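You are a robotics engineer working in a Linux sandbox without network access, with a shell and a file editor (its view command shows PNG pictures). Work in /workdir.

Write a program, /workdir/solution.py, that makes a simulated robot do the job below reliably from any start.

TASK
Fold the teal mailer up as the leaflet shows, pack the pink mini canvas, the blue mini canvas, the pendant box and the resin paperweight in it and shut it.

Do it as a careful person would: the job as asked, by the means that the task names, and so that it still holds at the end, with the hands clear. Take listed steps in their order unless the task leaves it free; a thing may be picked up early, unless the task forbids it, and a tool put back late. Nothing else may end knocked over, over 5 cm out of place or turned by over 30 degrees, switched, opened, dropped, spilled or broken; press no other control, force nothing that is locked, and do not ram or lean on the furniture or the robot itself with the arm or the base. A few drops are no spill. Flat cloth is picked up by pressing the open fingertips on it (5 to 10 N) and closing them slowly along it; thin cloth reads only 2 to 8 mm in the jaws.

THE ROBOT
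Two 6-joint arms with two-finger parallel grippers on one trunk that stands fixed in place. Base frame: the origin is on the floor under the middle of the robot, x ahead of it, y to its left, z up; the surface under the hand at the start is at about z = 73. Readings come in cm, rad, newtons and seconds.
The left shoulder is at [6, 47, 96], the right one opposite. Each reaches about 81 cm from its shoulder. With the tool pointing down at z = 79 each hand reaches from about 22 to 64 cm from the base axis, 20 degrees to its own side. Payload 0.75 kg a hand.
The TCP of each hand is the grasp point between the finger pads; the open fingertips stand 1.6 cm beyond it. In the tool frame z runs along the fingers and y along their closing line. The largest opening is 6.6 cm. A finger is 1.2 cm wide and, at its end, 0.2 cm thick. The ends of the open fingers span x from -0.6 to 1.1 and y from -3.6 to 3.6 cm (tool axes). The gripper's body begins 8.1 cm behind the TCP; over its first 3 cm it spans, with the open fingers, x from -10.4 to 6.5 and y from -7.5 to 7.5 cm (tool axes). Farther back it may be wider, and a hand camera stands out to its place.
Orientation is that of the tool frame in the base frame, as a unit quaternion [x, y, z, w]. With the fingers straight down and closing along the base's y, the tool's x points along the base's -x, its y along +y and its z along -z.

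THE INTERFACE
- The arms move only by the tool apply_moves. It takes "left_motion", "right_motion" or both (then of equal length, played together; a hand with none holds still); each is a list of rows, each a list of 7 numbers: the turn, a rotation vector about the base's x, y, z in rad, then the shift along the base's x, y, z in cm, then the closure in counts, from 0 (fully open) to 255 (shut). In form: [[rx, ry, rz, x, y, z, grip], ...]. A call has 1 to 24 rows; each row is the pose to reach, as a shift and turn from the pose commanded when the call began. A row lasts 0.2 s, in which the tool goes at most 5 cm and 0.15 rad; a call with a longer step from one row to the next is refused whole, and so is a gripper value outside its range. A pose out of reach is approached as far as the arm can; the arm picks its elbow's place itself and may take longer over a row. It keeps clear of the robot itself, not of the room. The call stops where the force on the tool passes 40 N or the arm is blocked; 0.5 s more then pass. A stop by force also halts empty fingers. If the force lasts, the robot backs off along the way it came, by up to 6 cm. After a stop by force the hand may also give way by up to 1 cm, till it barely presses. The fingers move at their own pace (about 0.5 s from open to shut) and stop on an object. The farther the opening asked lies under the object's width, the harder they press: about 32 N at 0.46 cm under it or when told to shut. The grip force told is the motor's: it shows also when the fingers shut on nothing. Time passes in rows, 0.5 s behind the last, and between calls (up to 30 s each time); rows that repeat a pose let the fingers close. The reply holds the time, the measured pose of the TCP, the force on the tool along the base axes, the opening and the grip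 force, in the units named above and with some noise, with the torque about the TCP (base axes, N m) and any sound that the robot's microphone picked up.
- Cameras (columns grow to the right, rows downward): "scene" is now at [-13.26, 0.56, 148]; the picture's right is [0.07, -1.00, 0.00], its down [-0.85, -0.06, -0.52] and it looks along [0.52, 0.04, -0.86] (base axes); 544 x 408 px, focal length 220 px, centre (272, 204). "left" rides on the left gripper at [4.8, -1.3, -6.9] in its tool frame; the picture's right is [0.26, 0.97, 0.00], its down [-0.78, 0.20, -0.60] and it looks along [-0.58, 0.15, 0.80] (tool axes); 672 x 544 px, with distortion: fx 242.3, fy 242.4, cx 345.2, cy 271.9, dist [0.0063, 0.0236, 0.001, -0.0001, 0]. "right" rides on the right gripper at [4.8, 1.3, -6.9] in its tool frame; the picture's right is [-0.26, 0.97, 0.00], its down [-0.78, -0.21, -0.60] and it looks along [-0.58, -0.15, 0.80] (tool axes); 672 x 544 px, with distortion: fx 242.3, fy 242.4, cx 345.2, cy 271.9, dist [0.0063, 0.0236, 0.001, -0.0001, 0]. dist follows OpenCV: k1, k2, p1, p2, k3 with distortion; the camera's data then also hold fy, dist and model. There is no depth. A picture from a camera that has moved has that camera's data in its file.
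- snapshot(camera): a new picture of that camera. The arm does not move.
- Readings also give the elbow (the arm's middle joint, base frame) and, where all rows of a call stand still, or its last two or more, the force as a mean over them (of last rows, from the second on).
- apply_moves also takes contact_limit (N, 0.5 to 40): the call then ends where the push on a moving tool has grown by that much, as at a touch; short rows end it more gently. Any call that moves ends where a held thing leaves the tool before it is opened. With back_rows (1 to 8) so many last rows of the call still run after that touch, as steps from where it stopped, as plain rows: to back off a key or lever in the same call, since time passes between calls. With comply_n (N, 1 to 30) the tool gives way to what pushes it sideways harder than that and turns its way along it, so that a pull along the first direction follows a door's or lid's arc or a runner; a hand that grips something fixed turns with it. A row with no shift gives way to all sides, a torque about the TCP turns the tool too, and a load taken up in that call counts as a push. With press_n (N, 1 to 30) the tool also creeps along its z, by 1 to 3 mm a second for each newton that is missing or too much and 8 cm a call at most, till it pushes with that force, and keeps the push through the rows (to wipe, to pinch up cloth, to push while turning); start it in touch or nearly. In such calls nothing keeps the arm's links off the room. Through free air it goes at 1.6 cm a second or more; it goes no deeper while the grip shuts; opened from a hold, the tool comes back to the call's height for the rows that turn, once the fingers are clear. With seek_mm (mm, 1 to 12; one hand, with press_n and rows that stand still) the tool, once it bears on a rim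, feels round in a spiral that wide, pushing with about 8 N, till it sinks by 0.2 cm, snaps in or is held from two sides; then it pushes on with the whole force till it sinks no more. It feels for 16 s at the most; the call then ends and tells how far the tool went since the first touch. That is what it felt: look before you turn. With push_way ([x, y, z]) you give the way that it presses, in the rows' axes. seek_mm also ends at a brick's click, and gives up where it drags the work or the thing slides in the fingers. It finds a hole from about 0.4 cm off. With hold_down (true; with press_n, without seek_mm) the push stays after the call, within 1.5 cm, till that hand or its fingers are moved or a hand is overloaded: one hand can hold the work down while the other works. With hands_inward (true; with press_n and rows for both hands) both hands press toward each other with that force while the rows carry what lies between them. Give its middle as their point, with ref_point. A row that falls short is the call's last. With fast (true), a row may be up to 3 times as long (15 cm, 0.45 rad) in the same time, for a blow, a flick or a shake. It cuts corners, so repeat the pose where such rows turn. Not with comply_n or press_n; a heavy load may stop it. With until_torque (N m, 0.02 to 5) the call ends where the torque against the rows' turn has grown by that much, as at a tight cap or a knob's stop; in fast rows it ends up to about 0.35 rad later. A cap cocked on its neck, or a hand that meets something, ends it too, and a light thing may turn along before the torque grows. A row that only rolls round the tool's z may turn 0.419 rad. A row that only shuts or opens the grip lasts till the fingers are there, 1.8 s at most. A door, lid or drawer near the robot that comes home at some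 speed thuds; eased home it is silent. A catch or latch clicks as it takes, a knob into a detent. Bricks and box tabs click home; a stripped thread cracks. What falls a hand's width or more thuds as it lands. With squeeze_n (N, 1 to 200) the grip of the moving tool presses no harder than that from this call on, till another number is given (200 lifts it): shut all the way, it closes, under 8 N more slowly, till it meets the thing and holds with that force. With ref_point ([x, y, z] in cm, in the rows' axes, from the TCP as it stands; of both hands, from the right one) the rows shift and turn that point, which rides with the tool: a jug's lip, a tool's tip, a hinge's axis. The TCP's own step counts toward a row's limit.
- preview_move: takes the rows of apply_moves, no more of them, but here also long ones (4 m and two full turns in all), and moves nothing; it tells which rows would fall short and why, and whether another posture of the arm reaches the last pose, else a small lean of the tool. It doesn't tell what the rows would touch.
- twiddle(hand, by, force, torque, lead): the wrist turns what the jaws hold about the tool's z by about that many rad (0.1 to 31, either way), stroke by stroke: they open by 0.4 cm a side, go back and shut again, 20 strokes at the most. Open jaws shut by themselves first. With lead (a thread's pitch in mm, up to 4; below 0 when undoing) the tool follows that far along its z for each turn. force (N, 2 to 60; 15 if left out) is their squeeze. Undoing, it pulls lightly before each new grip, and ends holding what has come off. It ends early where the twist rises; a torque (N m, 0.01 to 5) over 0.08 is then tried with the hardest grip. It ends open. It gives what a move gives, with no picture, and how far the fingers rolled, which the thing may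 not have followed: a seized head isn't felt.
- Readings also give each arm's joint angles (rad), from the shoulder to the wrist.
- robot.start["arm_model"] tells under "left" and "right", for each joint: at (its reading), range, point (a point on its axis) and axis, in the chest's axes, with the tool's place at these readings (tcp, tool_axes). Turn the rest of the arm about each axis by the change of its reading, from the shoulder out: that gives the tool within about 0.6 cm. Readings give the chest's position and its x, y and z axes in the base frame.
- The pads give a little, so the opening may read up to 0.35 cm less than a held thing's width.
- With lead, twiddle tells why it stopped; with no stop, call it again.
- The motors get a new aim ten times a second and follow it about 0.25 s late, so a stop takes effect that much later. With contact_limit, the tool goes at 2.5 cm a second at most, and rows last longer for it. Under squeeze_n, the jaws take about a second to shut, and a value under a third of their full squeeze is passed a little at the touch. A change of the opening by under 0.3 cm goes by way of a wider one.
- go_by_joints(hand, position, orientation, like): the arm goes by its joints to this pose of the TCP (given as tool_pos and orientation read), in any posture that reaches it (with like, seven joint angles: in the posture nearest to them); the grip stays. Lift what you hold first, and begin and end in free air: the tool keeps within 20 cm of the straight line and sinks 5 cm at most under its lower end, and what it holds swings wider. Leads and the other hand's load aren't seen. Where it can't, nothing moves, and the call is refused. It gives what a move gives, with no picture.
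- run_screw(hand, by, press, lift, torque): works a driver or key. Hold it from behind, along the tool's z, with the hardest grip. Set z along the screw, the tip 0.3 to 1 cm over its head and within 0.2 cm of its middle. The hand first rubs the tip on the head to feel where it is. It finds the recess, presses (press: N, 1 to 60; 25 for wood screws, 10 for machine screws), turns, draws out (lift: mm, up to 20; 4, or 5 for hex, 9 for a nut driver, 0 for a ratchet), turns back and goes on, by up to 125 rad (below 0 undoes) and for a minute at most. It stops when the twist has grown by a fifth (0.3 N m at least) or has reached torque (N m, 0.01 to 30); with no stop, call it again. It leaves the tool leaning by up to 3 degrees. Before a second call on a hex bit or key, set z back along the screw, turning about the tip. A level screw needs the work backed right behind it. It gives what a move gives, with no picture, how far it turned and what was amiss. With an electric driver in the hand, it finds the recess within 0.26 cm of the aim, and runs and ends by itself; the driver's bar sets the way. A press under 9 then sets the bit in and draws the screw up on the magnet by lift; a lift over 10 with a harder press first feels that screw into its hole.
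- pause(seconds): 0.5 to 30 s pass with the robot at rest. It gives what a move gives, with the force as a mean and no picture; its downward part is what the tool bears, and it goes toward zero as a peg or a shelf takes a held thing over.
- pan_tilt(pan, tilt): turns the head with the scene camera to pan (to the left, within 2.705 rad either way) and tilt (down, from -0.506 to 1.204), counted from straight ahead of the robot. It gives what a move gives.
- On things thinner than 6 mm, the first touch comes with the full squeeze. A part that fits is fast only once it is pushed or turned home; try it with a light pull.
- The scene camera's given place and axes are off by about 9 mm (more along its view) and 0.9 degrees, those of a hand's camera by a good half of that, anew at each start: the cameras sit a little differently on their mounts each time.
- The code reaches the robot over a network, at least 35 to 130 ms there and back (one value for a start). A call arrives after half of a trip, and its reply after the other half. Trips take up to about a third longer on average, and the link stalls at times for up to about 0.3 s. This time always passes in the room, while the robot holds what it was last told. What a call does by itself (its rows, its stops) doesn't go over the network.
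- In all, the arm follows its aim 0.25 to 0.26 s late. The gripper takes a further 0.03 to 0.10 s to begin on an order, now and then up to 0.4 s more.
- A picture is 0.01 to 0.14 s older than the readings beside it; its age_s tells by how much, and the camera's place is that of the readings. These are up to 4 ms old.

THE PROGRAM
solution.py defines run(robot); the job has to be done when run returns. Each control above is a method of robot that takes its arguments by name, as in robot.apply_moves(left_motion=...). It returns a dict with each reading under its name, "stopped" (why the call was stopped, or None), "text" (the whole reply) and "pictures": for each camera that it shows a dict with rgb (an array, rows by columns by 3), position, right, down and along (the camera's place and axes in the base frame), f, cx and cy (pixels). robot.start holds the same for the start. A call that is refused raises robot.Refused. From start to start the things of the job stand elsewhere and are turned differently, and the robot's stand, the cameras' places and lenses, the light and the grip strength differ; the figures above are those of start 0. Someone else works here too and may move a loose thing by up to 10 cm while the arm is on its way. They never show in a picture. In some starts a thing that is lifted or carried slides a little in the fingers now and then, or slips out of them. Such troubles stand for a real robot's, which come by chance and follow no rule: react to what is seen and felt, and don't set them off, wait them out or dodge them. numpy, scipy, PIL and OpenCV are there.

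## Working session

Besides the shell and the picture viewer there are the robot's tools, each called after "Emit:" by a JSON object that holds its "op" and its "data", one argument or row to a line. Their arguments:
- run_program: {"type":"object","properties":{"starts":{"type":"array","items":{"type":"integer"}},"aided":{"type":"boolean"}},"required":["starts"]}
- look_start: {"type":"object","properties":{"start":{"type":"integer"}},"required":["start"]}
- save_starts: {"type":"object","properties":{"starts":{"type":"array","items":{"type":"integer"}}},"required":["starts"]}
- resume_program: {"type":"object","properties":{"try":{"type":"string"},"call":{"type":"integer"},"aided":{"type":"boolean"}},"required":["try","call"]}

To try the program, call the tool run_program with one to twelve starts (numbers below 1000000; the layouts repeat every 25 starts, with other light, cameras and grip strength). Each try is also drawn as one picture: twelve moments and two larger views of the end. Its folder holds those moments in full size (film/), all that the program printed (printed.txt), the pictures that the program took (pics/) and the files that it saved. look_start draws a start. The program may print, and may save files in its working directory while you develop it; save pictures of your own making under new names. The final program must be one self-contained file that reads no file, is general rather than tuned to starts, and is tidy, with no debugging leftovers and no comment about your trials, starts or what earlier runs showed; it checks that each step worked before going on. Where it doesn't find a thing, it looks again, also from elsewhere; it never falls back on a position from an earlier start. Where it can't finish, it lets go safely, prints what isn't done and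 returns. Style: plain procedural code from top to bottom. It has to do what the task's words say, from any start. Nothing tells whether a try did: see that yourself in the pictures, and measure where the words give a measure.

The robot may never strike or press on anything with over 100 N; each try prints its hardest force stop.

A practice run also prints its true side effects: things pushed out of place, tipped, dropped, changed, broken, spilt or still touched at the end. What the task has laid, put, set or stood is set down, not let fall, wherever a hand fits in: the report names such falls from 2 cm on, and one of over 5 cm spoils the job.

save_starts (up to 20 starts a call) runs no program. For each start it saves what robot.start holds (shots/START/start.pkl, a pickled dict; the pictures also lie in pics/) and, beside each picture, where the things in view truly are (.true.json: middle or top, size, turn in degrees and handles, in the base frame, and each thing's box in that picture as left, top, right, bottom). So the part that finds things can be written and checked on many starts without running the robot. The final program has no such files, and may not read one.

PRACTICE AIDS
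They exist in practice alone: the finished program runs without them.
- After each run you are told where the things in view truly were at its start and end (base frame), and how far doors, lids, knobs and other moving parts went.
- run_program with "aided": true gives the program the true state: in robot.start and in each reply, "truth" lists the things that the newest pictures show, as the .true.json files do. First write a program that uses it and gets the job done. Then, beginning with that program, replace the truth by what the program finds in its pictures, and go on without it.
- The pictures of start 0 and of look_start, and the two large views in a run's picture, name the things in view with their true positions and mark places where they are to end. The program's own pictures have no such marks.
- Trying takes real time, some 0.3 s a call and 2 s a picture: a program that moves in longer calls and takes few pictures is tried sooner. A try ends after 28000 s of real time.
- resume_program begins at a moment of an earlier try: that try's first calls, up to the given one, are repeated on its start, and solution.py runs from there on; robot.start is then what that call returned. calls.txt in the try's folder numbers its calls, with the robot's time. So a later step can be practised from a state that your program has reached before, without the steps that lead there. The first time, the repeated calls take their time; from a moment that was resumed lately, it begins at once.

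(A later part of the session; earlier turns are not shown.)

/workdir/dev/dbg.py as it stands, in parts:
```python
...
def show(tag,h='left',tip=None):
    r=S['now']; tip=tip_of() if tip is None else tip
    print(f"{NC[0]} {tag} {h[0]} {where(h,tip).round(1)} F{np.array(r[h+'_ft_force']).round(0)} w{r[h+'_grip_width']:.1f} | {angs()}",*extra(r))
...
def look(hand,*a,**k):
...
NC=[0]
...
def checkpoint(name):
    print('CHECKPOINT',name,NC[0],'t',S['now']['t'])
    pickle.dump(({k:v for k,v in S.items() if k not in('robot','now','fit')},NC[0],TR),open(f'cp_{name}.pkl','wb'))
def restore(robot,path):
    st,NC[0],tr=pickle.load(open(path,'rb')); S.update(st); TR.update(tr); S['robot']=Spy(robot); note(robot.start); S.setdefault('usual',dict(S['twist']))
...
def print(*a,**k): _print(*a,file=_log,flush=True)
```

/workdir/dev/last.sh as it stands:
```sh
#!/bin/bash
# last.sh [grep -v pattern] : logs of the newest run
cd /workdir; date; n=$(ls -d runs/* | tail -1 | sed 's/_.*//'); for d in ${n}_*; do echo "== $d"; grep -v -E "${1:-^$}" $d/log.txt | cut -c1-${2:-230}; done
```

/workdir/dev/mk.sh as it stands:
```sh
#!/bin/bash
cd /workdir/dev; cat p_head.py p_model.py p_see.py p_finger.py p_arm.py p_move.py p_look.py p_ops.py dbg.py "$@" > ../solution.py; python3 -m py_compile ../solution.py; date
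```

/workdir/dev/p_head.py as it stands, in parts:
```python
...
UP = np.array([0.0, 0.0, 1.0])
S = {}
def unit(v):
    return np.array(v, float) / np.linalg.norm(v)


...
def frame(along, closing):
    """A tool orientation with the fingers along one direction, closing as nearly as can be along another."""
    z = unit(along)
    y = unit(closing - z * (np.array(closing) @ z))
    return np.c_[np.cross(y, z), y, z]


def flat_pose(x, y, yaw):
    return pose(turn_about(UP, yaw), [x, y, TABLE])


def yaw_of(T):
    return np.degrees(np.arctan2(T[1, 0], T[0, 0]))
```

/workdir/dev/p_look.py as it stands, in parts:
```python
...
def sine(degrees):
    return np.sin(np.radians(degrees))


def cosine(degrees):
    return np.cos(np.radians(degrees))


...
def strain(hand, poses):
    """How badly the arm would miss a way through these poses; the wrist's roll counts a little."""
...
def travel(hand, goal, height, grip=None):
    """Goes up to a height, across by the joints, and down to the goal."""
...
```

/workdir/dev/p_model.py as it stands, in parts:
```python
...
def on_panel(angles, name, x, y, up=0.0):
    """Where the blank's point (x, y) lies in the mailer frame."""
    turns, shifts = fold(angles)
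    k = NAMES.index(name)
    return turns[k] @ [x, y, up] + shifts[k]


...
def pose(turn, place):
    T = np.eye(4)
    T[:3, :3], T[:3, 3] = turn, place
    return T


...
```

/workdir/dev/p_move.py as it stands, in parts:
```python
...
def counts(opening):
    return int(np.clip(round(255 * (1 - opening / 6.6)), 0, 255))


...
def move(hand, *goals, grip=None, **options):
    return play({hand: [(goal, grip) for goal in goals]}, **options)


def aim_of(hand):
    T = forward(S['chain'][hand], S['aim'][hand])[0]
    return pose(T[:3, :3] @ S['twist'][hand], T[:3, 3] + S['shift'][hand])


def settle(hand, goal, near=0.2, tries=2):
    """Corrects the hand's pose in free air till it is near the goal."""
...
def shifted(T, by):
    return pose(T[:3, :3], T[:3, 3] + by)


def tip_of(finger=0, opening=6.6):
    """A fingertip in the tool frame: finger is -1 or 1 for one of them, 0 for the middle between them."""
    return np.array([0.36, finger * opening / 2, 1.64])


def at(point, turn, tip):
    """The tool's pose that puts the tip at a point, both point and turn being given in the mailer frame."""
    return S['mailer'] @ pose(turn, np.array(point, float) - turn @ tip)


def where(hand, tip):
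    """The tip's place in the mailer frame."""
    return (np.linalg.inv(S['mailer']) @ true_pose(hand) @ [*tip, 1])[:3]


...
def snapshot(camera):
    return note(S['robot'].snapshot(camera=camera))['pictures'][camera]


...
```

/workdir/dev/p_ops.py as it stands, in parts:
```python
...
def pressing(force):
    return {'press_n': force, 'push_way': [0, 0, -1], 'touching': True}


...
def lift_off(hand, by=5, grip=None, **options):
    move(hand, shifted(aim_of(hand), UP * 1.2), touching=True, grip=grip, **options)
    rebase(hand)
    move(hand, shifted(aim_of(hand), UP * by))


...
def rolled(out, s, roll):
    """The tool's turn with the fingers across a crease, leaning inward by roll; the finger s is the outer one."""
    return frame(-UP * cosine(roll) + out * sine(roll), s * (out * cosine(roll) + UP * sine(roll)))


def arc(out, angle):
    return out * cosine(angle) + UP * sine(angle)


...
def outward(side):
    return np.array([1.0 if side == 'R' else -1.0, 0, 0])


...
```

```bash
cd /workdir/dev
cat i2.py i3.py; grep -v -E "^$" ../runs/044_start14/log.txt | cut -c1-200 | head -60; cat ../runs/045_start14/log.txt | cut -c1-200 | head -50
```

```text
def run(robot):
    restore(robot,'/workdir/runs/041_start14/cp_squeezed.pkl'); NC[0]=241; rebase('left'); S['grip']['left']=counts(4); S['lead']['left']=np.zeros(6)
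    S['angles'].update(outerR=57,topR=3,innerR=48,front=64,back=62)
    move('left',on_side('R',1,57,50,25)); look('left',{'outerR':8,'innerR':8,'topR':3,'front':6,'back':6},2); checkpoint('sideup')
    roll_side('R')
def run(robot):
    restore(robot,'/workdir/runs/029_start14/cp_lifted.pkl')
    s=better_way_round(lambda s:[on_flap(FRONT,s,a) for a in (32,90,150)])
    def free(tag,to):
        bend(FRONT,'front',s,to)
        move('left',aim_of('left'),aim_of('left'),grip=counts(4.0),touching=True); rebase('left')
        move('left',on_flap(FRONT,s,to,9)); snapshot('scene'); print(tag,angs(),S['now']['t']); S['angles']['front']=tangles()['front']
    for hold,top in ((0,143),(0,158),(30,150),(90,150)):
        take_flap(FRONT,'front',s); bend(FRONT,'front',s,top); snapshot('scene'); print('top',tangles()['front'],angs())
        for _ in range(hold//30): note(S['robot'].pause(seconds=30))
        free('above',85)
    note(S['robot'].pause(seconds=30)); snapshot('scene'); print('later',angs())
    take_flap(FRONT,'front',s); bend(FRONT,'front',s,55); free('below',62)
    take_flap(FRONT,'front',s); bend(FRONT,'front',s,95); free('above',85)
50 look0 l ok 246/312 err [ 0.55 -1.1 ] -1.7 front=22(23) 0.1s
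54 taken l [-2.3 -8.   2.4] F[ 0. -5. 10.] w0.3 | [42.9, 35.4, 73.1] y-24 t0 front=40
57 front l [-2.3 -3.8  1.7] F[-2. -1.  6.] w0.3 | [43.6, 33.1, 73.2] y-20 t0 fearL=-11 fearR=-11 front=142
60 carried l [-3.4 -6.2  3.4] F[-16.  -3.  13.] w0.3 | [48.1, 44.6, 73.2] y87 t0 front=78
64 look1 l ok 145/244 err [-0.26 -0.23] 0.1 front=84(78) 0.1s
True
CHECKPOINT front 64 t 116.5
67 look2 l ok 113/182 err [-0.54 -0.15] -0.9 bearR=1(0) 0.1s
82 rolled 42 l [9.6 7.9 2.3] F[-5.  9. 20.] w5.2 | [47.7, 43.2, 73.2] y87 t0 bearR=47 front=78
86 look3 l ok 122/176 err [-0.35  0.08] -1.0 bearR=20(19) 0.1s
CHECKPOINT earlifted 86 t 147.8
88 look4 l ok 169/272 err [-1.62 -0.4 ] -2.6 bearR=19(19) 0.1s
93 taken l [11.7  8.2  2.5] F[ 3.  7. 14.] w0.2 | [47.9, 42.2, 73.2] y89 t0 bearR=43 front=78
97 ear up l [14.7  8.1  7.3] F[-0. -2. -8.] w4.0 | [47.8, 42.5, 73.2] y88 t0 bearR=54 front=78
CHECKPOINT earup 97 t 168.2
bearR -1 50
99 look5 l ok 126/222 err [-1.67 -1.67] -2.6 bearR=55(54) back=-0(-0) lid=-1(0) 0.1s
102 ear taken l [10.9  8.8  2. ] F[-1. -3. -3.] w0.2 | [47.7, 42.6, 73.2] y88 t0 bearR=55 front=78
104 ear at (45, 25) l [11.6  7.4  3.1] F[-7. -5.  6.] w0.2 | [48.2, 42.0, 73.5] y90 t2 back=40 bearR=27 front=78
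106 ear at (90, 0) l [11.7  5.9  3.2] F[-9. -6.  7.] w0.2 | [48.1, 41.7, 73.2] y91 t0 back=87 bearR=5 front=78
108 ear at (147, -5) l [11.9  3.3  3.8] F[-24.  -8.  30.] w0.2 | [47.8, 41.6, 74.2] y91 t9 back=133 bearR=3 front=78 innerR=3 outerR=-2 topR=-2
111 ear at (62, 0) l [11.6  7.7  3. ] F[ 5.  4. -1.] w0.2 | [46.2, 41.1, 73.9] y82 t6 back=68 bearR=-5 front=78
114 ear at (62, 142) l [7.9 6.  4.2] F[12. -4. -1.] w0.2 | [45.0, 40.8, 73.4] y83 t2 back=67 bearR=138 front=78 lid=-3
117 ear at (80, 84) l [10.2  4.8  3.9] F[-18.   1.  10.] w0.2 | [45.2, 40.7, 73.4] y83 t1 back=82 bearR=81 front=78 lid=-2 outerR=2
121 left it l [10.4  0.3  8.2] F[-16.  -2.   2.] w4.0 | [40.8, 40.9, 73.1] y71 t0 back=77 bearR=66 front=78 lid=-2
122 look6 l ok 65/170 err [0.88 0.25] 1.7 bearR=68(66) back=76(77) lid=-3(-2) 0.2s
True
CHECKPOINT back 122 t 242.1
bearL 1 50
125 look7 l ok 51/124 err [ 0.68 -0.08] 1.0 back=75(77) lid=-0(-2) bearL=0 0.1s
128 ear taken l [-11.8   6.5   3.2] F[  5.  -6. -10.] w0.0 | [39.1, 39.7, 73.1] y73 t0 back=66 bearL=-2 front=78
130 ear at (62, 0) l [-11.6   7.2   3.2] F[ 2. -4.  3.] w0.0 | [38.9, 39.8, 74.3] y73 t11 back=66 bearR=66 front=78
133 ear at (62, 142) l [-8.3  6.1  3.5] F[ 4. -1.  5.] w0.0 | [39.0, 39.7, 73.1] y73 t0 back=65 bearR=66 front=78
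136 ear at (92, 84) l [-9.9  3.6  2.9] F[-13.   8.   5.] w0.0 | [39.0, 39.7, 73.1] y73 t0 back=65 bearR=66 front=78
140 left it l [-10.   -1.9   6.9] F[-20.   7.   4.] w4.0 | [39.4, 39.7, 73.1] y75 t0 back=65 bearR=66 front=76
141 look8 l FAIL 82/275 err [1.6 4.3] 11.0 bearL=70(-2) back=75(65) lid=-1(0) 0.2s
False
CHECKPOINT bearL 141 t 283.1
fearL 1 0
  STOP stopped in row 10 (left hand): the force on the tool passed its limit at 40 N (the readings are from after the
144 look9 l FAIL 0/62 err [1.5 4.4] 11.0 lid=-0(1) front=84(42) 0.0s
False
CHECKPOINT fearL 144 t 288.2
fearR -1 0
147 look10 l FAIL 14/262 err [1.2 4.6] 10.0 lid=-0(0) front=83(66) fearR=0(-1) 0.1s
False
CHECKPOINT fearR 147 t 293.3
150 look11 l FAIL 0/113 err [1.2 4.6] 10.0  0.1s
151 look12 l FAIL 0/103 err [1.2 4.6] 10.0 innerR=-2(1) 0.1s
156 look13 l FAIL 68/320 err [1.69 0.66] -0.2 innerR=-2 0.2s
161 look14 l FAIL 52/301 err [2.08 0.67] -0.2 innerR=-0 0.2s
166 look15 l FAIL 61/289 err [1.4  0.39] -0.2 innerR=-0 0.2s
169 look16 l ok 61/92 err [-0.23  0.21] -1.2 innerR=0(1) 0.1s
184 rolled 42 l [16.3 -0.7  2.3] F[ 7.  6. 17.] w5.2 | [39.6, 38.1, 73.2] y76 t0 back=68 bearR=63 front=66 innerR=48
188 look17 l ok 64/99 err [0.22 0.26] 0.1 innerR=22(20) 0.2s
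CHECKPOINT sidelifted 188 t 355.2
191 look18 l ok 94/228 err [-0.6   1.36] -1.8 innerR=25(20) 0.1s
195 taken l [18.2 -0.   2.5] F[5. 6. 4.] w0.3 | [39.5, 36.7, 73.3] y79 t1 back=67 bearR=66 front=66 innerR=32 topR=3
197 side at (20, 0, 22, 0) l [15.9 -0.2 15. ] F[ 6.  4. -7.] w0.2 | [39.3, 35.8, 79.9] y79 t19 back=67 bearR=66 front=66 innerR=20 outerR=2
199 side at (52, 0, 22, 0) l [ 2.7 -0.4 33.4] F[ 1.  1. -7.] w0.2 | [36.8, 29.9, 89.5] y78 t50 back=67 bearR=67 front=66 innerR=21 outerR=2
125 look0 l ok 103/197 err [0.23 0.08] 0.3 front=80(78) 0.1s
128 taken l [-2.4 -6.3  3.1] F[-13.   2.   6.] w0.2 | [40.9, 40.8, 73.1] y72 t0 back=76 bearR=66 front=83
133 look1 l FAIL 52/149 err [-0.2  0.5] -1.0 front=88(84) 0.1s
True
134 carried l [-2.1 -6.9  8.8] F[-1.  0. -7.] w4.0 | [45.2, 42.5, 73.1] y93 t0 back=75 bearR=66 front=84
bearL 1 50
136 look2 l ok 210/258 err [ 0.44 -0.72] 0.1 back=72(75) lid=-1(-1) bearL=-0(-1) 0.1s
140 ear taken l [-11.8   6.9   3. ] F[-2.  3.  0.] w0.2 | [45.2, 42.5, 73.2] y93 t0 back=72 front=84
142 ear at (62, 0) l [-11.8   7.3   3.1] F[ 3. -4.  3.] w0.2 | [44.8, 42.9, 74.0] y96 t6 back=68 bearL=-2 front=84
145 ear at (62, 142) l [-8.3  6.1  3.9] F[12. -1. -8.] w0.2 | [43.7, 42.3, 73.9] y107 t3 back=66 bearL=129 bearR=66 front=84
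148 ear at (90, 86) l [-9.9  3.7  3.4] F[-20.   7.   5.] w0.2 | [43.1, 42.5, 73.8] y106 t5 back=86 bearL=72 front=84
151 left it l [-13.1  -8.4  16.3] F[-10.   2.   0.] w4.0 | [43.2, 42.6, 73.1] y106 t0 bearL=72 front=84
152 look3 l ok 157/199 err [-0.49 -0.97] 2.5 bearL=84(72) back=96 lid=-1(-1) 0.2s
True
CHECKPOINT bearL 152 t 295.9
154 look4 l ok 184/223 err [-0.43 -0.97] 2.6 front=85(84) 0.1s
158 taken l [-2.5 -6.1  3. ] F[10. -1. -2.] w0.2 | [42.8, 42.0, 73.2] y109 t0 back=75 bearL=72 bearR=66 front=86
163 look5 l ok 71/172 err [-0.19 -0.02] -0.3 front=84(84) 0.1s
True
163 carried l [-2.8 -6.9 10.3] F[-1. -0. -8.] w4.0 | [40.3, 43.2, 73.1] y89 t0 back=75 bearL=72 bearR=66 front=84
fearL 1 0
166 look6 l ok 165/253 err [-0.03 -0.21] 0.4 lid=-1(-0) front=83(84) fearL=-0(-1) 0.1s
169 ear taken l [-11.7  -6.4   3.2] F[15. -5. -6.] w0.2 | [40.4, 43.2, 73.3] y89 t1 back=74 bearL=72 fearL=-2 front=82
171 ear at (62, 0) l [-11.8  -7.3   3. ] F[-18.   6.   3.] w0.2 | [40.6, 43.0, 73.4] y88 t1 back=74 bearL=72 front=62
174 ear at (62, 142) l [-7.9 -5.9  3.8] F[-18.   2.   5.] w0.3 | [40.7, 43.3, 74.1] y84 t6 back=74 bearL=72 fearL=131 front=56
177 ear at (80, 86) l [-9.7 -4.4  4.1] F[15. -4. -4.] w0.2 | [39.7, 42.8, 73.4] y90 t2 back=73 bearL=72 fearL=86 front=67
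180 left it l [-9.7 -5.4  9.8] F[-1.  1. -8.] w4.0 | [39.7, 42.8, 73.1] y90 t0 back=73 bearL=72 fearL=79 front=68
181 look7 l ok 132/170 err [-0.19 -0.12] -0.0 fearL=81(79) front=68(68) lid=-1(-0) 0.2s
True
CHECKPOINT fearL 181 t 350.0
fearR -1 0
184 look8 l ok 109/225 err [0.18 0.32] -0.6 front=72(68) lid=-4(-0) fearR=-1(-0) 0.1s
187 ear taken l [11.6 -6.8  2.9] F[-11.  -2.   4.] w0.2 | [39.8, 42.8, 73.2] y90 t0 back=72 bearL=72 bearR=66 fearL=79 front=71
189 ear at (62, 0) l [11.7 -7.3  3. ] F[-16.  -2.   4.] w0.2 | [39.9, 42.8, 73.3] y90 t1 back=72 bearL=72 bearR=66 fearL=79 front=62
192 ear at (62, 142) l [ 7.6 -6.4  3.7] F[-17.  -1.   4.] w0.2 | [42.4, 40.6, 73.7] y106 t4 back=72 bearR=66 fearL=79 fearR=124 front=56
195 ear at (90, 86) l [ 9.6 -4.   3.8] F[13.  0. -5.] w0.2 | [42.2, 41.7, 73.3] y105 t1 back=72 bearR=66 fearL=78 fearR=73 front=79
198 left it l [ 9.6 -4.  10. ] F[-1. -1. -7.] w4.0 | [42.2, 41.7, 73.1] y105 t0 back=72 bearR=66 fearR=73 front=79
199 look9 l ok 93/146 err [0.09 0.13] 0.2 front=81(79) lid=-4(-0) fearR=86(73) 0.2s
True
CHECKPOINT fearR 199 t 389.0
202 look10 l ok 54/92 err [-0.45  0.03] -0.8 innerR=-0(1) 0.1s
218 rolled 42 l [16.3  0.2  2.2] F[-11.   6.  21.] w5.2 | [42.6, 40.4, 73.1] y107 t0 back=63 bearR=101 fearR=106 front=86 innerR=44 topR=5
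222 look11 l ok 50/93 err [0.06 0.29] -0.7 innerR=16(18) 0.2s
CHECKPOINT sidelifted 222 t 415.7
225 look12 l FAIL 103/317 err [0.06 0.29] -0.7 innerR=17(18) 0.1s
230 taken l [18.1  0.2  2.1] F[2. 6. 8.] w0.2 | [43.5, 38.1, 73.2] y109 t0 back=63 bearR=82 fearR=74 front=84 innerR=34 topR=7
232 side at (20, 0, 22, 0) l [16.   0.  14.8] F[-1. -1. -9.] w0.2 | [43.8, 37.0, 80.2] y108 t21 back=63 bearR=82 fearR=74 front=84 innerR=16 outerR=2
234 side at (63, 0, 22, 0) l [-4.8 -0.4 36.1] F[-13.   4. -10.] w0.2 | [40.6, 26.7, 91.5] y68 t58 back=63 bearR=82 fearR=74 front=84 innerR=21 outerR=2 topR=2
236 side at (63, 13, 62, 0.5) l [-11.7  -7.2  35.4] F[-4.  3.  0.] w0.2 | [51.6, 26.8, 90.7] y79 t59 back=66 bearR=82 fearR=74 front=84 innerR=52 outerR=12 topR=13
238 side at (40, 34, 62, 1.0) l [ -3.2 -11.9  33.6] F[-3.  2.  1.] w0.2 | [46.1, 57.1, 99.5] y-58 t129 back=80 bearR=82 fearR=74 front=82 innerR=30
```

```bash
cd /workdir/dev; cat > j10.py <<'E'
CHEAT=True
def tips(side,low,high,lean,pitch):
    """Both open fingertips on given points; the lower one gives way along the wall."""
    out=outward(side); d=high-low; d[1]=np.sqrt(max(6.6**2-d[0]**2-d[2]**2,0))
    f=out*np.tan(np.radians(lean))+[0,np.tan(np.radians(pitch)),-1]; f=f-d*(f@d)/(d@d)
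    return at(high-d/2,frame(f,out[0]*d),tip_of())
def pin(side):
    out=outward(side); s=int(out[0]); hi=tip_of(s)
    low=where('left',tip_of(-s))
    def apex(): return on_panel(S['angles'],'top'+side,16.15*s,0,-0.14)
    def above(gap):
        p=apex()+UP*gap; p[1]=low[1]+np.sqrt(6.6**2-(p-low)[0]**2-(p-low)[2]**2); return p
    R0=(np.linalg.inv(S['mailer'])@aim_of('left'))[:3,:3]
    print('low',low,'apex',apex())
    move('left',at(low,rolled(out,s,-12),tip_of(-s)),at(low,rolled(out,s,-2),tip_of(-s)),touching=True)
    move('left',tips(side,low,above(1.2),0,10),touching=True)
    look('left',{'outer'+side:4,'top'+side:4,'inner'+side:3},1)
    low=where('left',tip_of(-s)); print('low',low,'apex',apex())
    land=above(0.1)
    move('left',tips(side,low,above(0.8),0,10),tips(side,low,land,0,10),touching=True,step=0.4)
    snapshot('left'); show('landed',tip=hi)
    move('left',*[aim_of('left')]*4,**pressing(8))
    snapshot('left'); show('pressed',tip=hi)
    high=np.array([9.25*s,land[1],6.3])
    def rolling(t):
        d=np.interp(t,(-20,10,90),(3.8,3.2,2.9)); lean=np.interp(t,(0,60),(0,18))
        p=out*9.14+UP*5.96-d*arc(out,t)+arc(out,90+t)*(0.14+0.52*abs(sine(lean-t)))
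        return tips(side,p,high,lean,10)
    def go(poses,force,tag):
        sunk=(np.linalg.inv(S['mailer'])@aim_of('left')@[*hi,1])[2]-high[2]
        ok=move('left',*[shifted(T,UP*sunk) for T in poses],step=0.4,turn=0.05,**pressing(force))
        snapshot('left'); show(tag,tip=hi); return ok
    go([rolling(-20)]*2,8,'dragged')
    for ts in ((-12,-4,4),(12,20,28),(36,44,52),(60,68,74),(80,86,90),(94,98,102)):
        if not go([rolling(t) for t in ts],18,'roll %d'%ts[-1]): break
    lift_off('left',7); snapshot('left'); show('off')
def run(robot):
    restore(robot,'/workdir/runs/057_start14/cp_held.pkl')
    pin('R')
E
./mk.sh j10.py
```

```text
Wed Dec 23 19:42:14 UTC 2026
```

Emit:
{"op": "resume_program", "data": {
  "try": "057_start14",
  "call": 291,
  "aided": true
}}

```text
start 14: the program ran to its end; ended at 605 s after 24 calls; force stops 0; side effects: none; picture: runs/059_start14/film.png
truly, at the start (base frame, cm): teal mailer middle [38.6, 31.0, 73.1], turned -27.0 degrees; pink mini canvas middle [28.1, -7.0, 74.9], turned -15.0 degrees; teal mailer inside top [38.8, 31.3, 73.3], turned -27.0 degrees; blue mini canvas middle [36.0, -9.1, 74.9], turned -22.0 degrees; pendant box middle [31.6, 3.4, 75.0], turned -25.0 degrees; resin paperweight middle [39.5, 1.3, 75.0], turned -19.0 degrees; order board middle [33.8, -2.6, 73.5], turned -19.0 degrees; teal mailer left outer wall middle [27.3, 36.8, 73.1], turned to -0.0 degrees (shut 90.0, open 0.0); teal mailer back wall middle [42.6, 38.8, 73.1], turned to -0.0 degrees (shut 90.0, open 0.0); teal mailer front wall middle [34.6, 23.2, 73.1], turned to 0.0 degrees (shut 90.0, open 0.0); teal mailer left wall top middle [24.4, 38.3, 73.1], turned to -0.0 degrees (shut 90.0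, open 0.0); teal mailer left back ear middle [31.8, 44.2, 73.1], turned to 0.0 degrees (shut 90.0, open 0.0); teal mailer left front ear middle [23.9, 28.8, 73.1], turned to -0.0 degrees (shut 90.0, open 0.0); teal mailer left inner wall middle [21.6, 39.7, 73.1], turned to 0.0 degrees (shut 90.0, open 0.0); teal mailer right outer wall middle [50.0, 25.2, 73.1], turned to -0.0 degrees (shut 90.0, open 0.0); teal mailer lid middle [46.6, 46.5, 73.1], turned to -0.0 degrees (shut 90.0, open 0.0)
truly, at the end (base frame, cm): teal mailer middle [46.2, 38.5, 73.1], turned 92.0 degrees; pink mini canvas middle [28.1, -7.0, 74.9], turned -15.0 degrees; blue mini canvas middle [36.0, -9.1, 74.9], turned -22.0 degrees; pendant box middle [31.6, 3.4, 75.0], turned -25.0 degrees; resin paperweight middle [39.5, 1.3, 75.0], turned -19.0 degrees; teal mailer right inner wall middle [45.7, 50.0, 81.0], turned to 16.8 degrees (shut 90.0, open 0.0); teal mailer right lid wing middle [37.0, 48.9, 84.5], turned to -1.2 degrees (shut 90.0, open 0.0); teal mailer lid middle [37.6, 38.1, 84.4], turned to 0.2 degrees (shut 90.0, open 0.0); teal mailer right wall top middle [45.7, 51.6, 78.2], turned to 50.1 degrees (shut 90.0, open 0.0); teal mailer right back ear middle [41.8, 47.7, 76.5], turned to 90.5 degrees (shut 90.0, open 0.0); teal mailer tuck flap middle [35.6, 38.0, 92.4], turned to 0.1 degrees (shut 90.0, open 0.0); teal mailer right front ear middle [49.5, 48.5, 76.3], turned to 81.2 degrees (shut 90.0, open 0.0); teal mailer right outer wall middle [45.7, 50.0, 75.5], turned to 54.1 degrees (shut 90.0, open 0.0); teal mailer back wall middle [39.6, 38.2, 76.0], turned to 76.0 degrees (shut 90.0, open 0.0); teal mailer front wall middle [52.5, 38.7, 76.0], turned to 81.7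 degrees (shut 90.0, open 0.0); teal mailer left lid wing middle [38.0, 27.3, 84.5], turned to 0.4 degrees (shut 90.0, open 0.0)
truly, parts that move: teal mailer left outer wall turns from 90 (shut) to 0 (open) degrees: -0 at the start, -0 to -0 on the way, -0 at the end; teal mailer back wall turns from 90 (shut) to 0 (open) degrees: -0 at the start, -0 to 82.1 on the way, 76 at the end; teal mailer front wall turns from 90 (shut) to 0 (open) degrees: 0 at the start, 0 to 84 on the way, 81.7 at the end; teal mailer left wall top turns from 90 (shut) to 0 (open) degrees: -0 at the start, -0 to -0 on the way, -0 at the end; teal mailer left back ear turns from 90 (shut) to 0 (open) degrees: 0 at the start, 0 to 74.6 on the way, 74.6 at the end; teal mailer left front ear turns from 90 (shut) to 0 (open) degrees: -0 at the start, -0 to 78.5 on the way, 78.4 at the end; teal mailer left inner wall turns from 90 (shut) to 0 (open) degrees: 0 at the start, 0 to 0 on the way, 0 at the end; teal mailer right outer wall turns from 90 (shut) to 0 (open) degrees: -0 at the start, -0 to 94.2 on the way, 54.1 at the end
```

```bash
/workdir/dev/last.sh '^$' 260
```

```text
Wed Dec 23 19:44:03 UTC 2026
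== runs/059_start14
low [ 7.39 -0.89  8.96] apex [10.69  0.    6.27]
294 look0 l ok 42/93 err [-0.63 -0.08] -0.6 outerR=73(73) topR=63(59) innerR=3(3) 0.1s
low [ 8.73 -0.85  9.38] apex [11.26  0.    6.16]
296 landed l [11.2  4.6  6.6] F[ 2. -0.  6.] w6.6 | [46.0, 35.2, 73.1] y87 t0 back=67 bearL=75 bearR=82 front=82 innerR=2 outerR=69 topR=55
298 pressed l [11.4  4.5  6.1] F[-1.  1. 12.] w6.6 | [46.1, 35.1, 73.1] y87 t0 back=66 bearL=75 bearR=82 front=82 innerR=2 outerR=64 topR=80
300 dragged l [9.5 4.2 6.3] F[-9.  2. 10.] w6.6 | [46.1, 34.9, 73.2] y87 t0 back=68 bearL=75 bearR=115 front=81 outerR=82 topR=88
302 roll 4 l [8.4 3.9 6.6] F[-19.  -3.  25.] w6.5 | [46.1, 35.0, 73.1] y87 t0 back=76 bearL=75 bearR=143 front=82 innerR=13 outerR=93 topR=77
304 roll 28 l [8.1 3.8 7.7] F[-19.  -4.  30.] w6.4 | [46.1, 35.0, 73.1] y87 t0 back=78 bearL=75 bearR=146 front=82 innerR=15 outerR=93 topR=77
306 roll 52 l [8.  3.5 8.5] F[-11.  -4.  26.] w6.5 | [46.4, 35.6, 73.1] y88 t0 back=79 bearL=75 bearR=148 front=82 innerR=28 outerR=93 topR=67
308 roll 74 l [8.2 3.6 9.1] F[-11.  -5.  27.] w6.4 | [46.5, 36.6, 73.1] y89 t0 back=80 bearL=75 bearR=151 front=82 innerR=35 outerR=94 topR=62
310 roll 90 l [8.2 3.7 9.3] F[-12.  -5.  26.] w6.4 | [46.6, 37.2, 73.1] y91 t0 back=82 bearL=75 bearR=153 fearL=78 front=82 innerR=35 topR=62
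312 roll 102 l [8.2 3.8 9.4] F[-12.  -6.  24.] w6.4 | [46.7, 37.7, 73.1] y91 t0 back=82 bearL=75 bearR=154 fearL=78 front=82 innerR=36 topR=62
315 off l [ 9.4  1.5 13.8] F[-1. -0. -8.] w6.6 | [46.2, 38.5, 73.1] y92 t0 back=76 bearR=90 fearR=81 front=82 innerR=17 outerR=54 topR=50
```

```bash
cd /workdir/dev
cat > j11.py <<'E'
CHEAT=True
def run(robot):
    restore(robot,'/workdir/runs/053_start14/cp_astride.pkl'); NC[0]=305; S['grip']['left']=255
    side='R'; out=outward(side); s=1
    p=where('left',tip_of()); S['mailer']=shifted(S['mailer'],S['mailer'][:3,:3]@[p[0]-9.5,0,0])
    g=np.linalg.inv(S['mailer'])@aim_of('left'); y0=yaw_of(S['mailer']); c=S['mailer'][:2,3]
    way=[flat_pose(*(c+(np.array([40,37])-c)*f),y0) for f in (0.5,1)]+[flat_pose(40,37,a) for a in np.linspace(y0,-90,28)[1:]]+[flat_pose(40,y,-90) for y in (34,31,28,27)]
    move('left',*[M@g for M in way],touching=True); S['mailer']=way[-1]
    snapshot('scene'); show('carried')
    p=where('left',tip_of()); S['mailer']=shifted(S['mailer'],S['mailer'][:3,:3]@[p[0]-9.5,0,0])
    d=unit([0.65,0.76,0]); f=d*cosine(30)-UP*sine(30)
    R=frame(f,np.cross(UP,d))
    apex=(S['mailer']@[9.25,-3.2,6.4,1])[:3]
    def at_r(h): return pose(R,apex+UP*h+d*1.3-UP*0.4-R@[0.85,0,1.64])
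    print('x of tool',R[:,0], strain('right',[at_r(5),at_r(0)]))
    travel('right',shifted(at_r(4),-d*6),95,grip=255)
    move('right',at_r(2.5)); print(settle('right',at_r(1.2))); snapshot('right'); show('over','right')
    checkpoint('both')
    move('left',aim_of('left'),aim_of('left'),aim_of('left'),grip=counts(1.05),squeeze_n=200,touching=True); snapshot('left'); show('soft')
    for h in (0.2,-0.4,-1.0,-1.6,-2.2,-2.8,-3.4,-4.0):
        ok=move('right',at_r(h),at_r(h),touching=True,step=0.4); snapshot('left'); show('press %s'%h,'right')
        if not ok: break
    snapshot('right'); snapshot('scene')
    move('left',*[aim_of('left')]*3,grip=255,squeeze_n=15,touching=True); snapshot('left'); show('squeezed')
    move('right',at_r(4)); move('left',aim_of('left'),aim_of('left'),grip=0,squeeze_n=200,touching=True); snapshot('left'); show('open')
E
./mk.sh j11.py
```

```text
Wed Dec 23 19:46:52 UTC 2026
```

Emit:
{"op": "resume_program", "data": {
  "try": "053_start14",
  "call": 305,
  "aided": true
}}

```text
start 14: the program ran to its end; ended at 618 s after 21 calls; force stops 0; side effects: mailer right inner is still touched; picture: runs/060_start14/film.png
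truly, at the start (base frame, cm): teal mailer middle [38.6, 31.0, 73.1], turned -27.0 degrees; pink mini canvas middle [28.1, -7.0, 74.9], turned -15.0 degrees; teal mailer inside top [38.8, 31.3, 73.3], turned -27.0 degrees; blue mini canvas middle [36.0, -9.1, 74.9], turned -22.0 degrees; pendant box middle [31.6, 3.4, 75.0], turned -25.0 degrees; resin paperweight middle [39.5, 1.3, 75.0], turned -19.0 degrees; order board middle [33.8, -2.6, 73.5], turned -19.0 degrees; teal mailer left outer wall middle [27.3, 36.8, 73.1], turned to -0.0 degrees (shut 90.0, open 0.0); teal mailer back wall middle [42.6, 38.8, 73.1], turned to -0.0 degrees (shut 90.0, open 0.0); teal mailer front wall middle [34.6, 23.2, 73.1], turned to 0.0 degrees (shut 90.0, open 0.0); teal mailer left wall top middle [24.4, 38.3, 73.1], turned to -0.0 degrees (shut 90.0, open 0.0); teal mailer left back ear middle [31.8, 44.2, 73.1], turned to 0.0 degrees (shut 90.0, open 0.0); teal mailer left front ear middle [23.9, 28.8, 73.1], turned to -0.0 degrees (shut 90.0, open 0.0); teal mailer left inner wall middle [21.6, 39.7, 73.1], turned to 0.0 degrees (shut 90.0, open 0.0); teal mailer right outer wall middle [50.0, 25.2, 73.1], turned to -0.0 degrees (shut 90.0, open 0.0); teal mailer lid middle [46.6, 46.5, 73.1], turned to -0.0 degrees (shut 90.0, open 0.0)
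truly, at the end (base frame, cm): teal mailer middle [40.4, 28.2, 73.1], turned -86.0 degrees; pink mini canvas middle [28.1, -7.0, 74.9], turned -15.0 degrees; teal mailer inside top [40.8, 28.2, 73.3], turned -86.0 degrees; blue mini canvas middle [36.0, -9.1, 74.9], turned -22.0 degrees; pendant box middle [31.6, 3.4, 75.0], turned -25.0 degrees; resin paperweight middle [39.5, 1.3, 75.0], turned -19.0 degrees; teal mailer right inner wall middle [40.9, 20.6, 77.5], turned to 89.0 degrees (shut 90.0, open 0.0); teal mailer right wall top middle [41.0, 18.3, 79.2], turned to 48.2 degrees (shut 90.0, open 0.0); teal mailer right outer wall middle [41.0, 18.2, 76.1], turned to 86.1 degrees (shut 90.0, open 0.0); teal mailer right front ear middle [37.3, 18.4, 76.2], turned to 88.8 degrees (shut 90.0, open 0.0); teal mailer right back ear middle [44.7, 18.9, 76.3], turned to 88.7 degrees (shut 90.0, open 0.0); teal mailer right lid wing middle [48.6, 17.9, 84.7], turned to -1.2 degrees (shut 90.0, open 0.0); teal mailer front wall middle [34.1, 27.8, 76.0], turned to 82.4 degrees (shut 90.0, open 0.0); teal mailer back wall middle [46.7, 28.6, 76.0], turned to 82.1 degrees (shut 90.0, open 0.0); teal mailer lid middle [47.8, 28.7, 84.6], turned to 0.2 degrees (shut 90.0, open 0.0); teal mailer tuck flap middle [48.9, 28.8, 92.8], turned to 0.1 degrees (shut 90.0, open 0.0)
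truly, parts that move: teal mailer left outer wall turns from 90 (shut) to 0 (open) degrees: -0 at the start, -0 to -0 on the way, -0 at the end; teal mailer back wall turns from 90 (shut) to 0 (open) degrees: -0 at the start, -0 to 82.4 on the way, 82.1 at the end; teal mailer front wall turns from 90 (shut) to 0 (open) degrees: 0 at the start, 0 to 82.5 on the way, 82.4 at the end; teal mailer left wall top turns from 90 (shut) to 0 (open) degrees: -0 at the start, -0 to -0 on the way, -0 at the end; teal mailer left back ear turns from 90 (shut) to 0 (open) degrees: 0 at the start, 0 to 74.6 on the way, 74.6 at the end; teal mailer left front ear turns from 90 (shut) to 0 (open) degrees: -0 at the start, -0 to 78.3 on the way, 78.2 at the end; teal mailer left inner wall turns from 90 (shut) to 0 (open) degrees: 0 at the start, 0 to 0 on the way, 0 at the end; teal mailer right outer wall turns from 90 (shut) to 0 (open) degrees: -0 at the start, -0 to 90.5 on the way, 86.1 at the end
```

```bash
/workdir/dev/last.sh '^$' 260
```

```text
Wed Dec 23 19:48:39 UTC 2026
== runs/060_start14
308 carried l [ 8.4 -0.   2.5] F[-10.  10.   5.] w0.9 | [39.5, 28.1, 73.2] y-87 t1 back=82 bearR=90 fearL=78 front=82 innerR=118 outerR=90 topR=62
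x of tool [-0.32 -0.38 -0.87] 0.04343617837566328
0.881703276713894
313 over r [ 7.6 -3.   7.5] F[-8. 10. -2.] w0.0 | [40.2, 28.5, 73.1] y-87 t0 back=82 bearR=90 fearR=90 front=82 innerR=119 outerR=90 topR=61
CHECKPOINT both 313 t 609.5
315 soft l [9.1 0.8 2.5] F[4. 6. 1.] w1.2 | [40.3, 28.4, 73.2] y-87 t0 back=82 bearR=90 fearR=90 front=82 innerR=112 outerR=90 topR=62
317 press 0.2 r [ 7.7 -2.7  7.5] F[-16. -11.  13.] w0.0 | [40.3, 28.4, 73.2] y-87 t0 back=82 bearR=90 fearR=90 front=82 innerR=115 outerR=90 topR=62
  STOP stopped in row 3 (left hand): the held thing left the tool; the commanded pose is now the measured one
319 press -0.4 r [ 7.6 -2.6  7.5] F[1. 0. 2.] w0.0 | [40.3, 28.5, 73.2] y-87 t0 back=82 bearR=90 fearR=90 front=82 innerR=116 outerR=90 topR=62 stopped in row 3 (left hand): the held thing left the tool; the commanded pose is now the measured one
323 squeezed l [9.1 0.9 2.5] F[-3.  3.  1.] w0.9 | [40.3, 28.5, 73.2] y-87 t0 back=82 bearR=90 fearR=90 front=82 innerR=118 outerR=90 topR=62
326 open l [9.  1.  2.5] F[0. 1. 1.] w6.6 | [40.4, 28.2, 73.1] y-86 t0 back=82 bearR=89 fearR=89 front=82 innerR=89 outerR=86 topR=48
```

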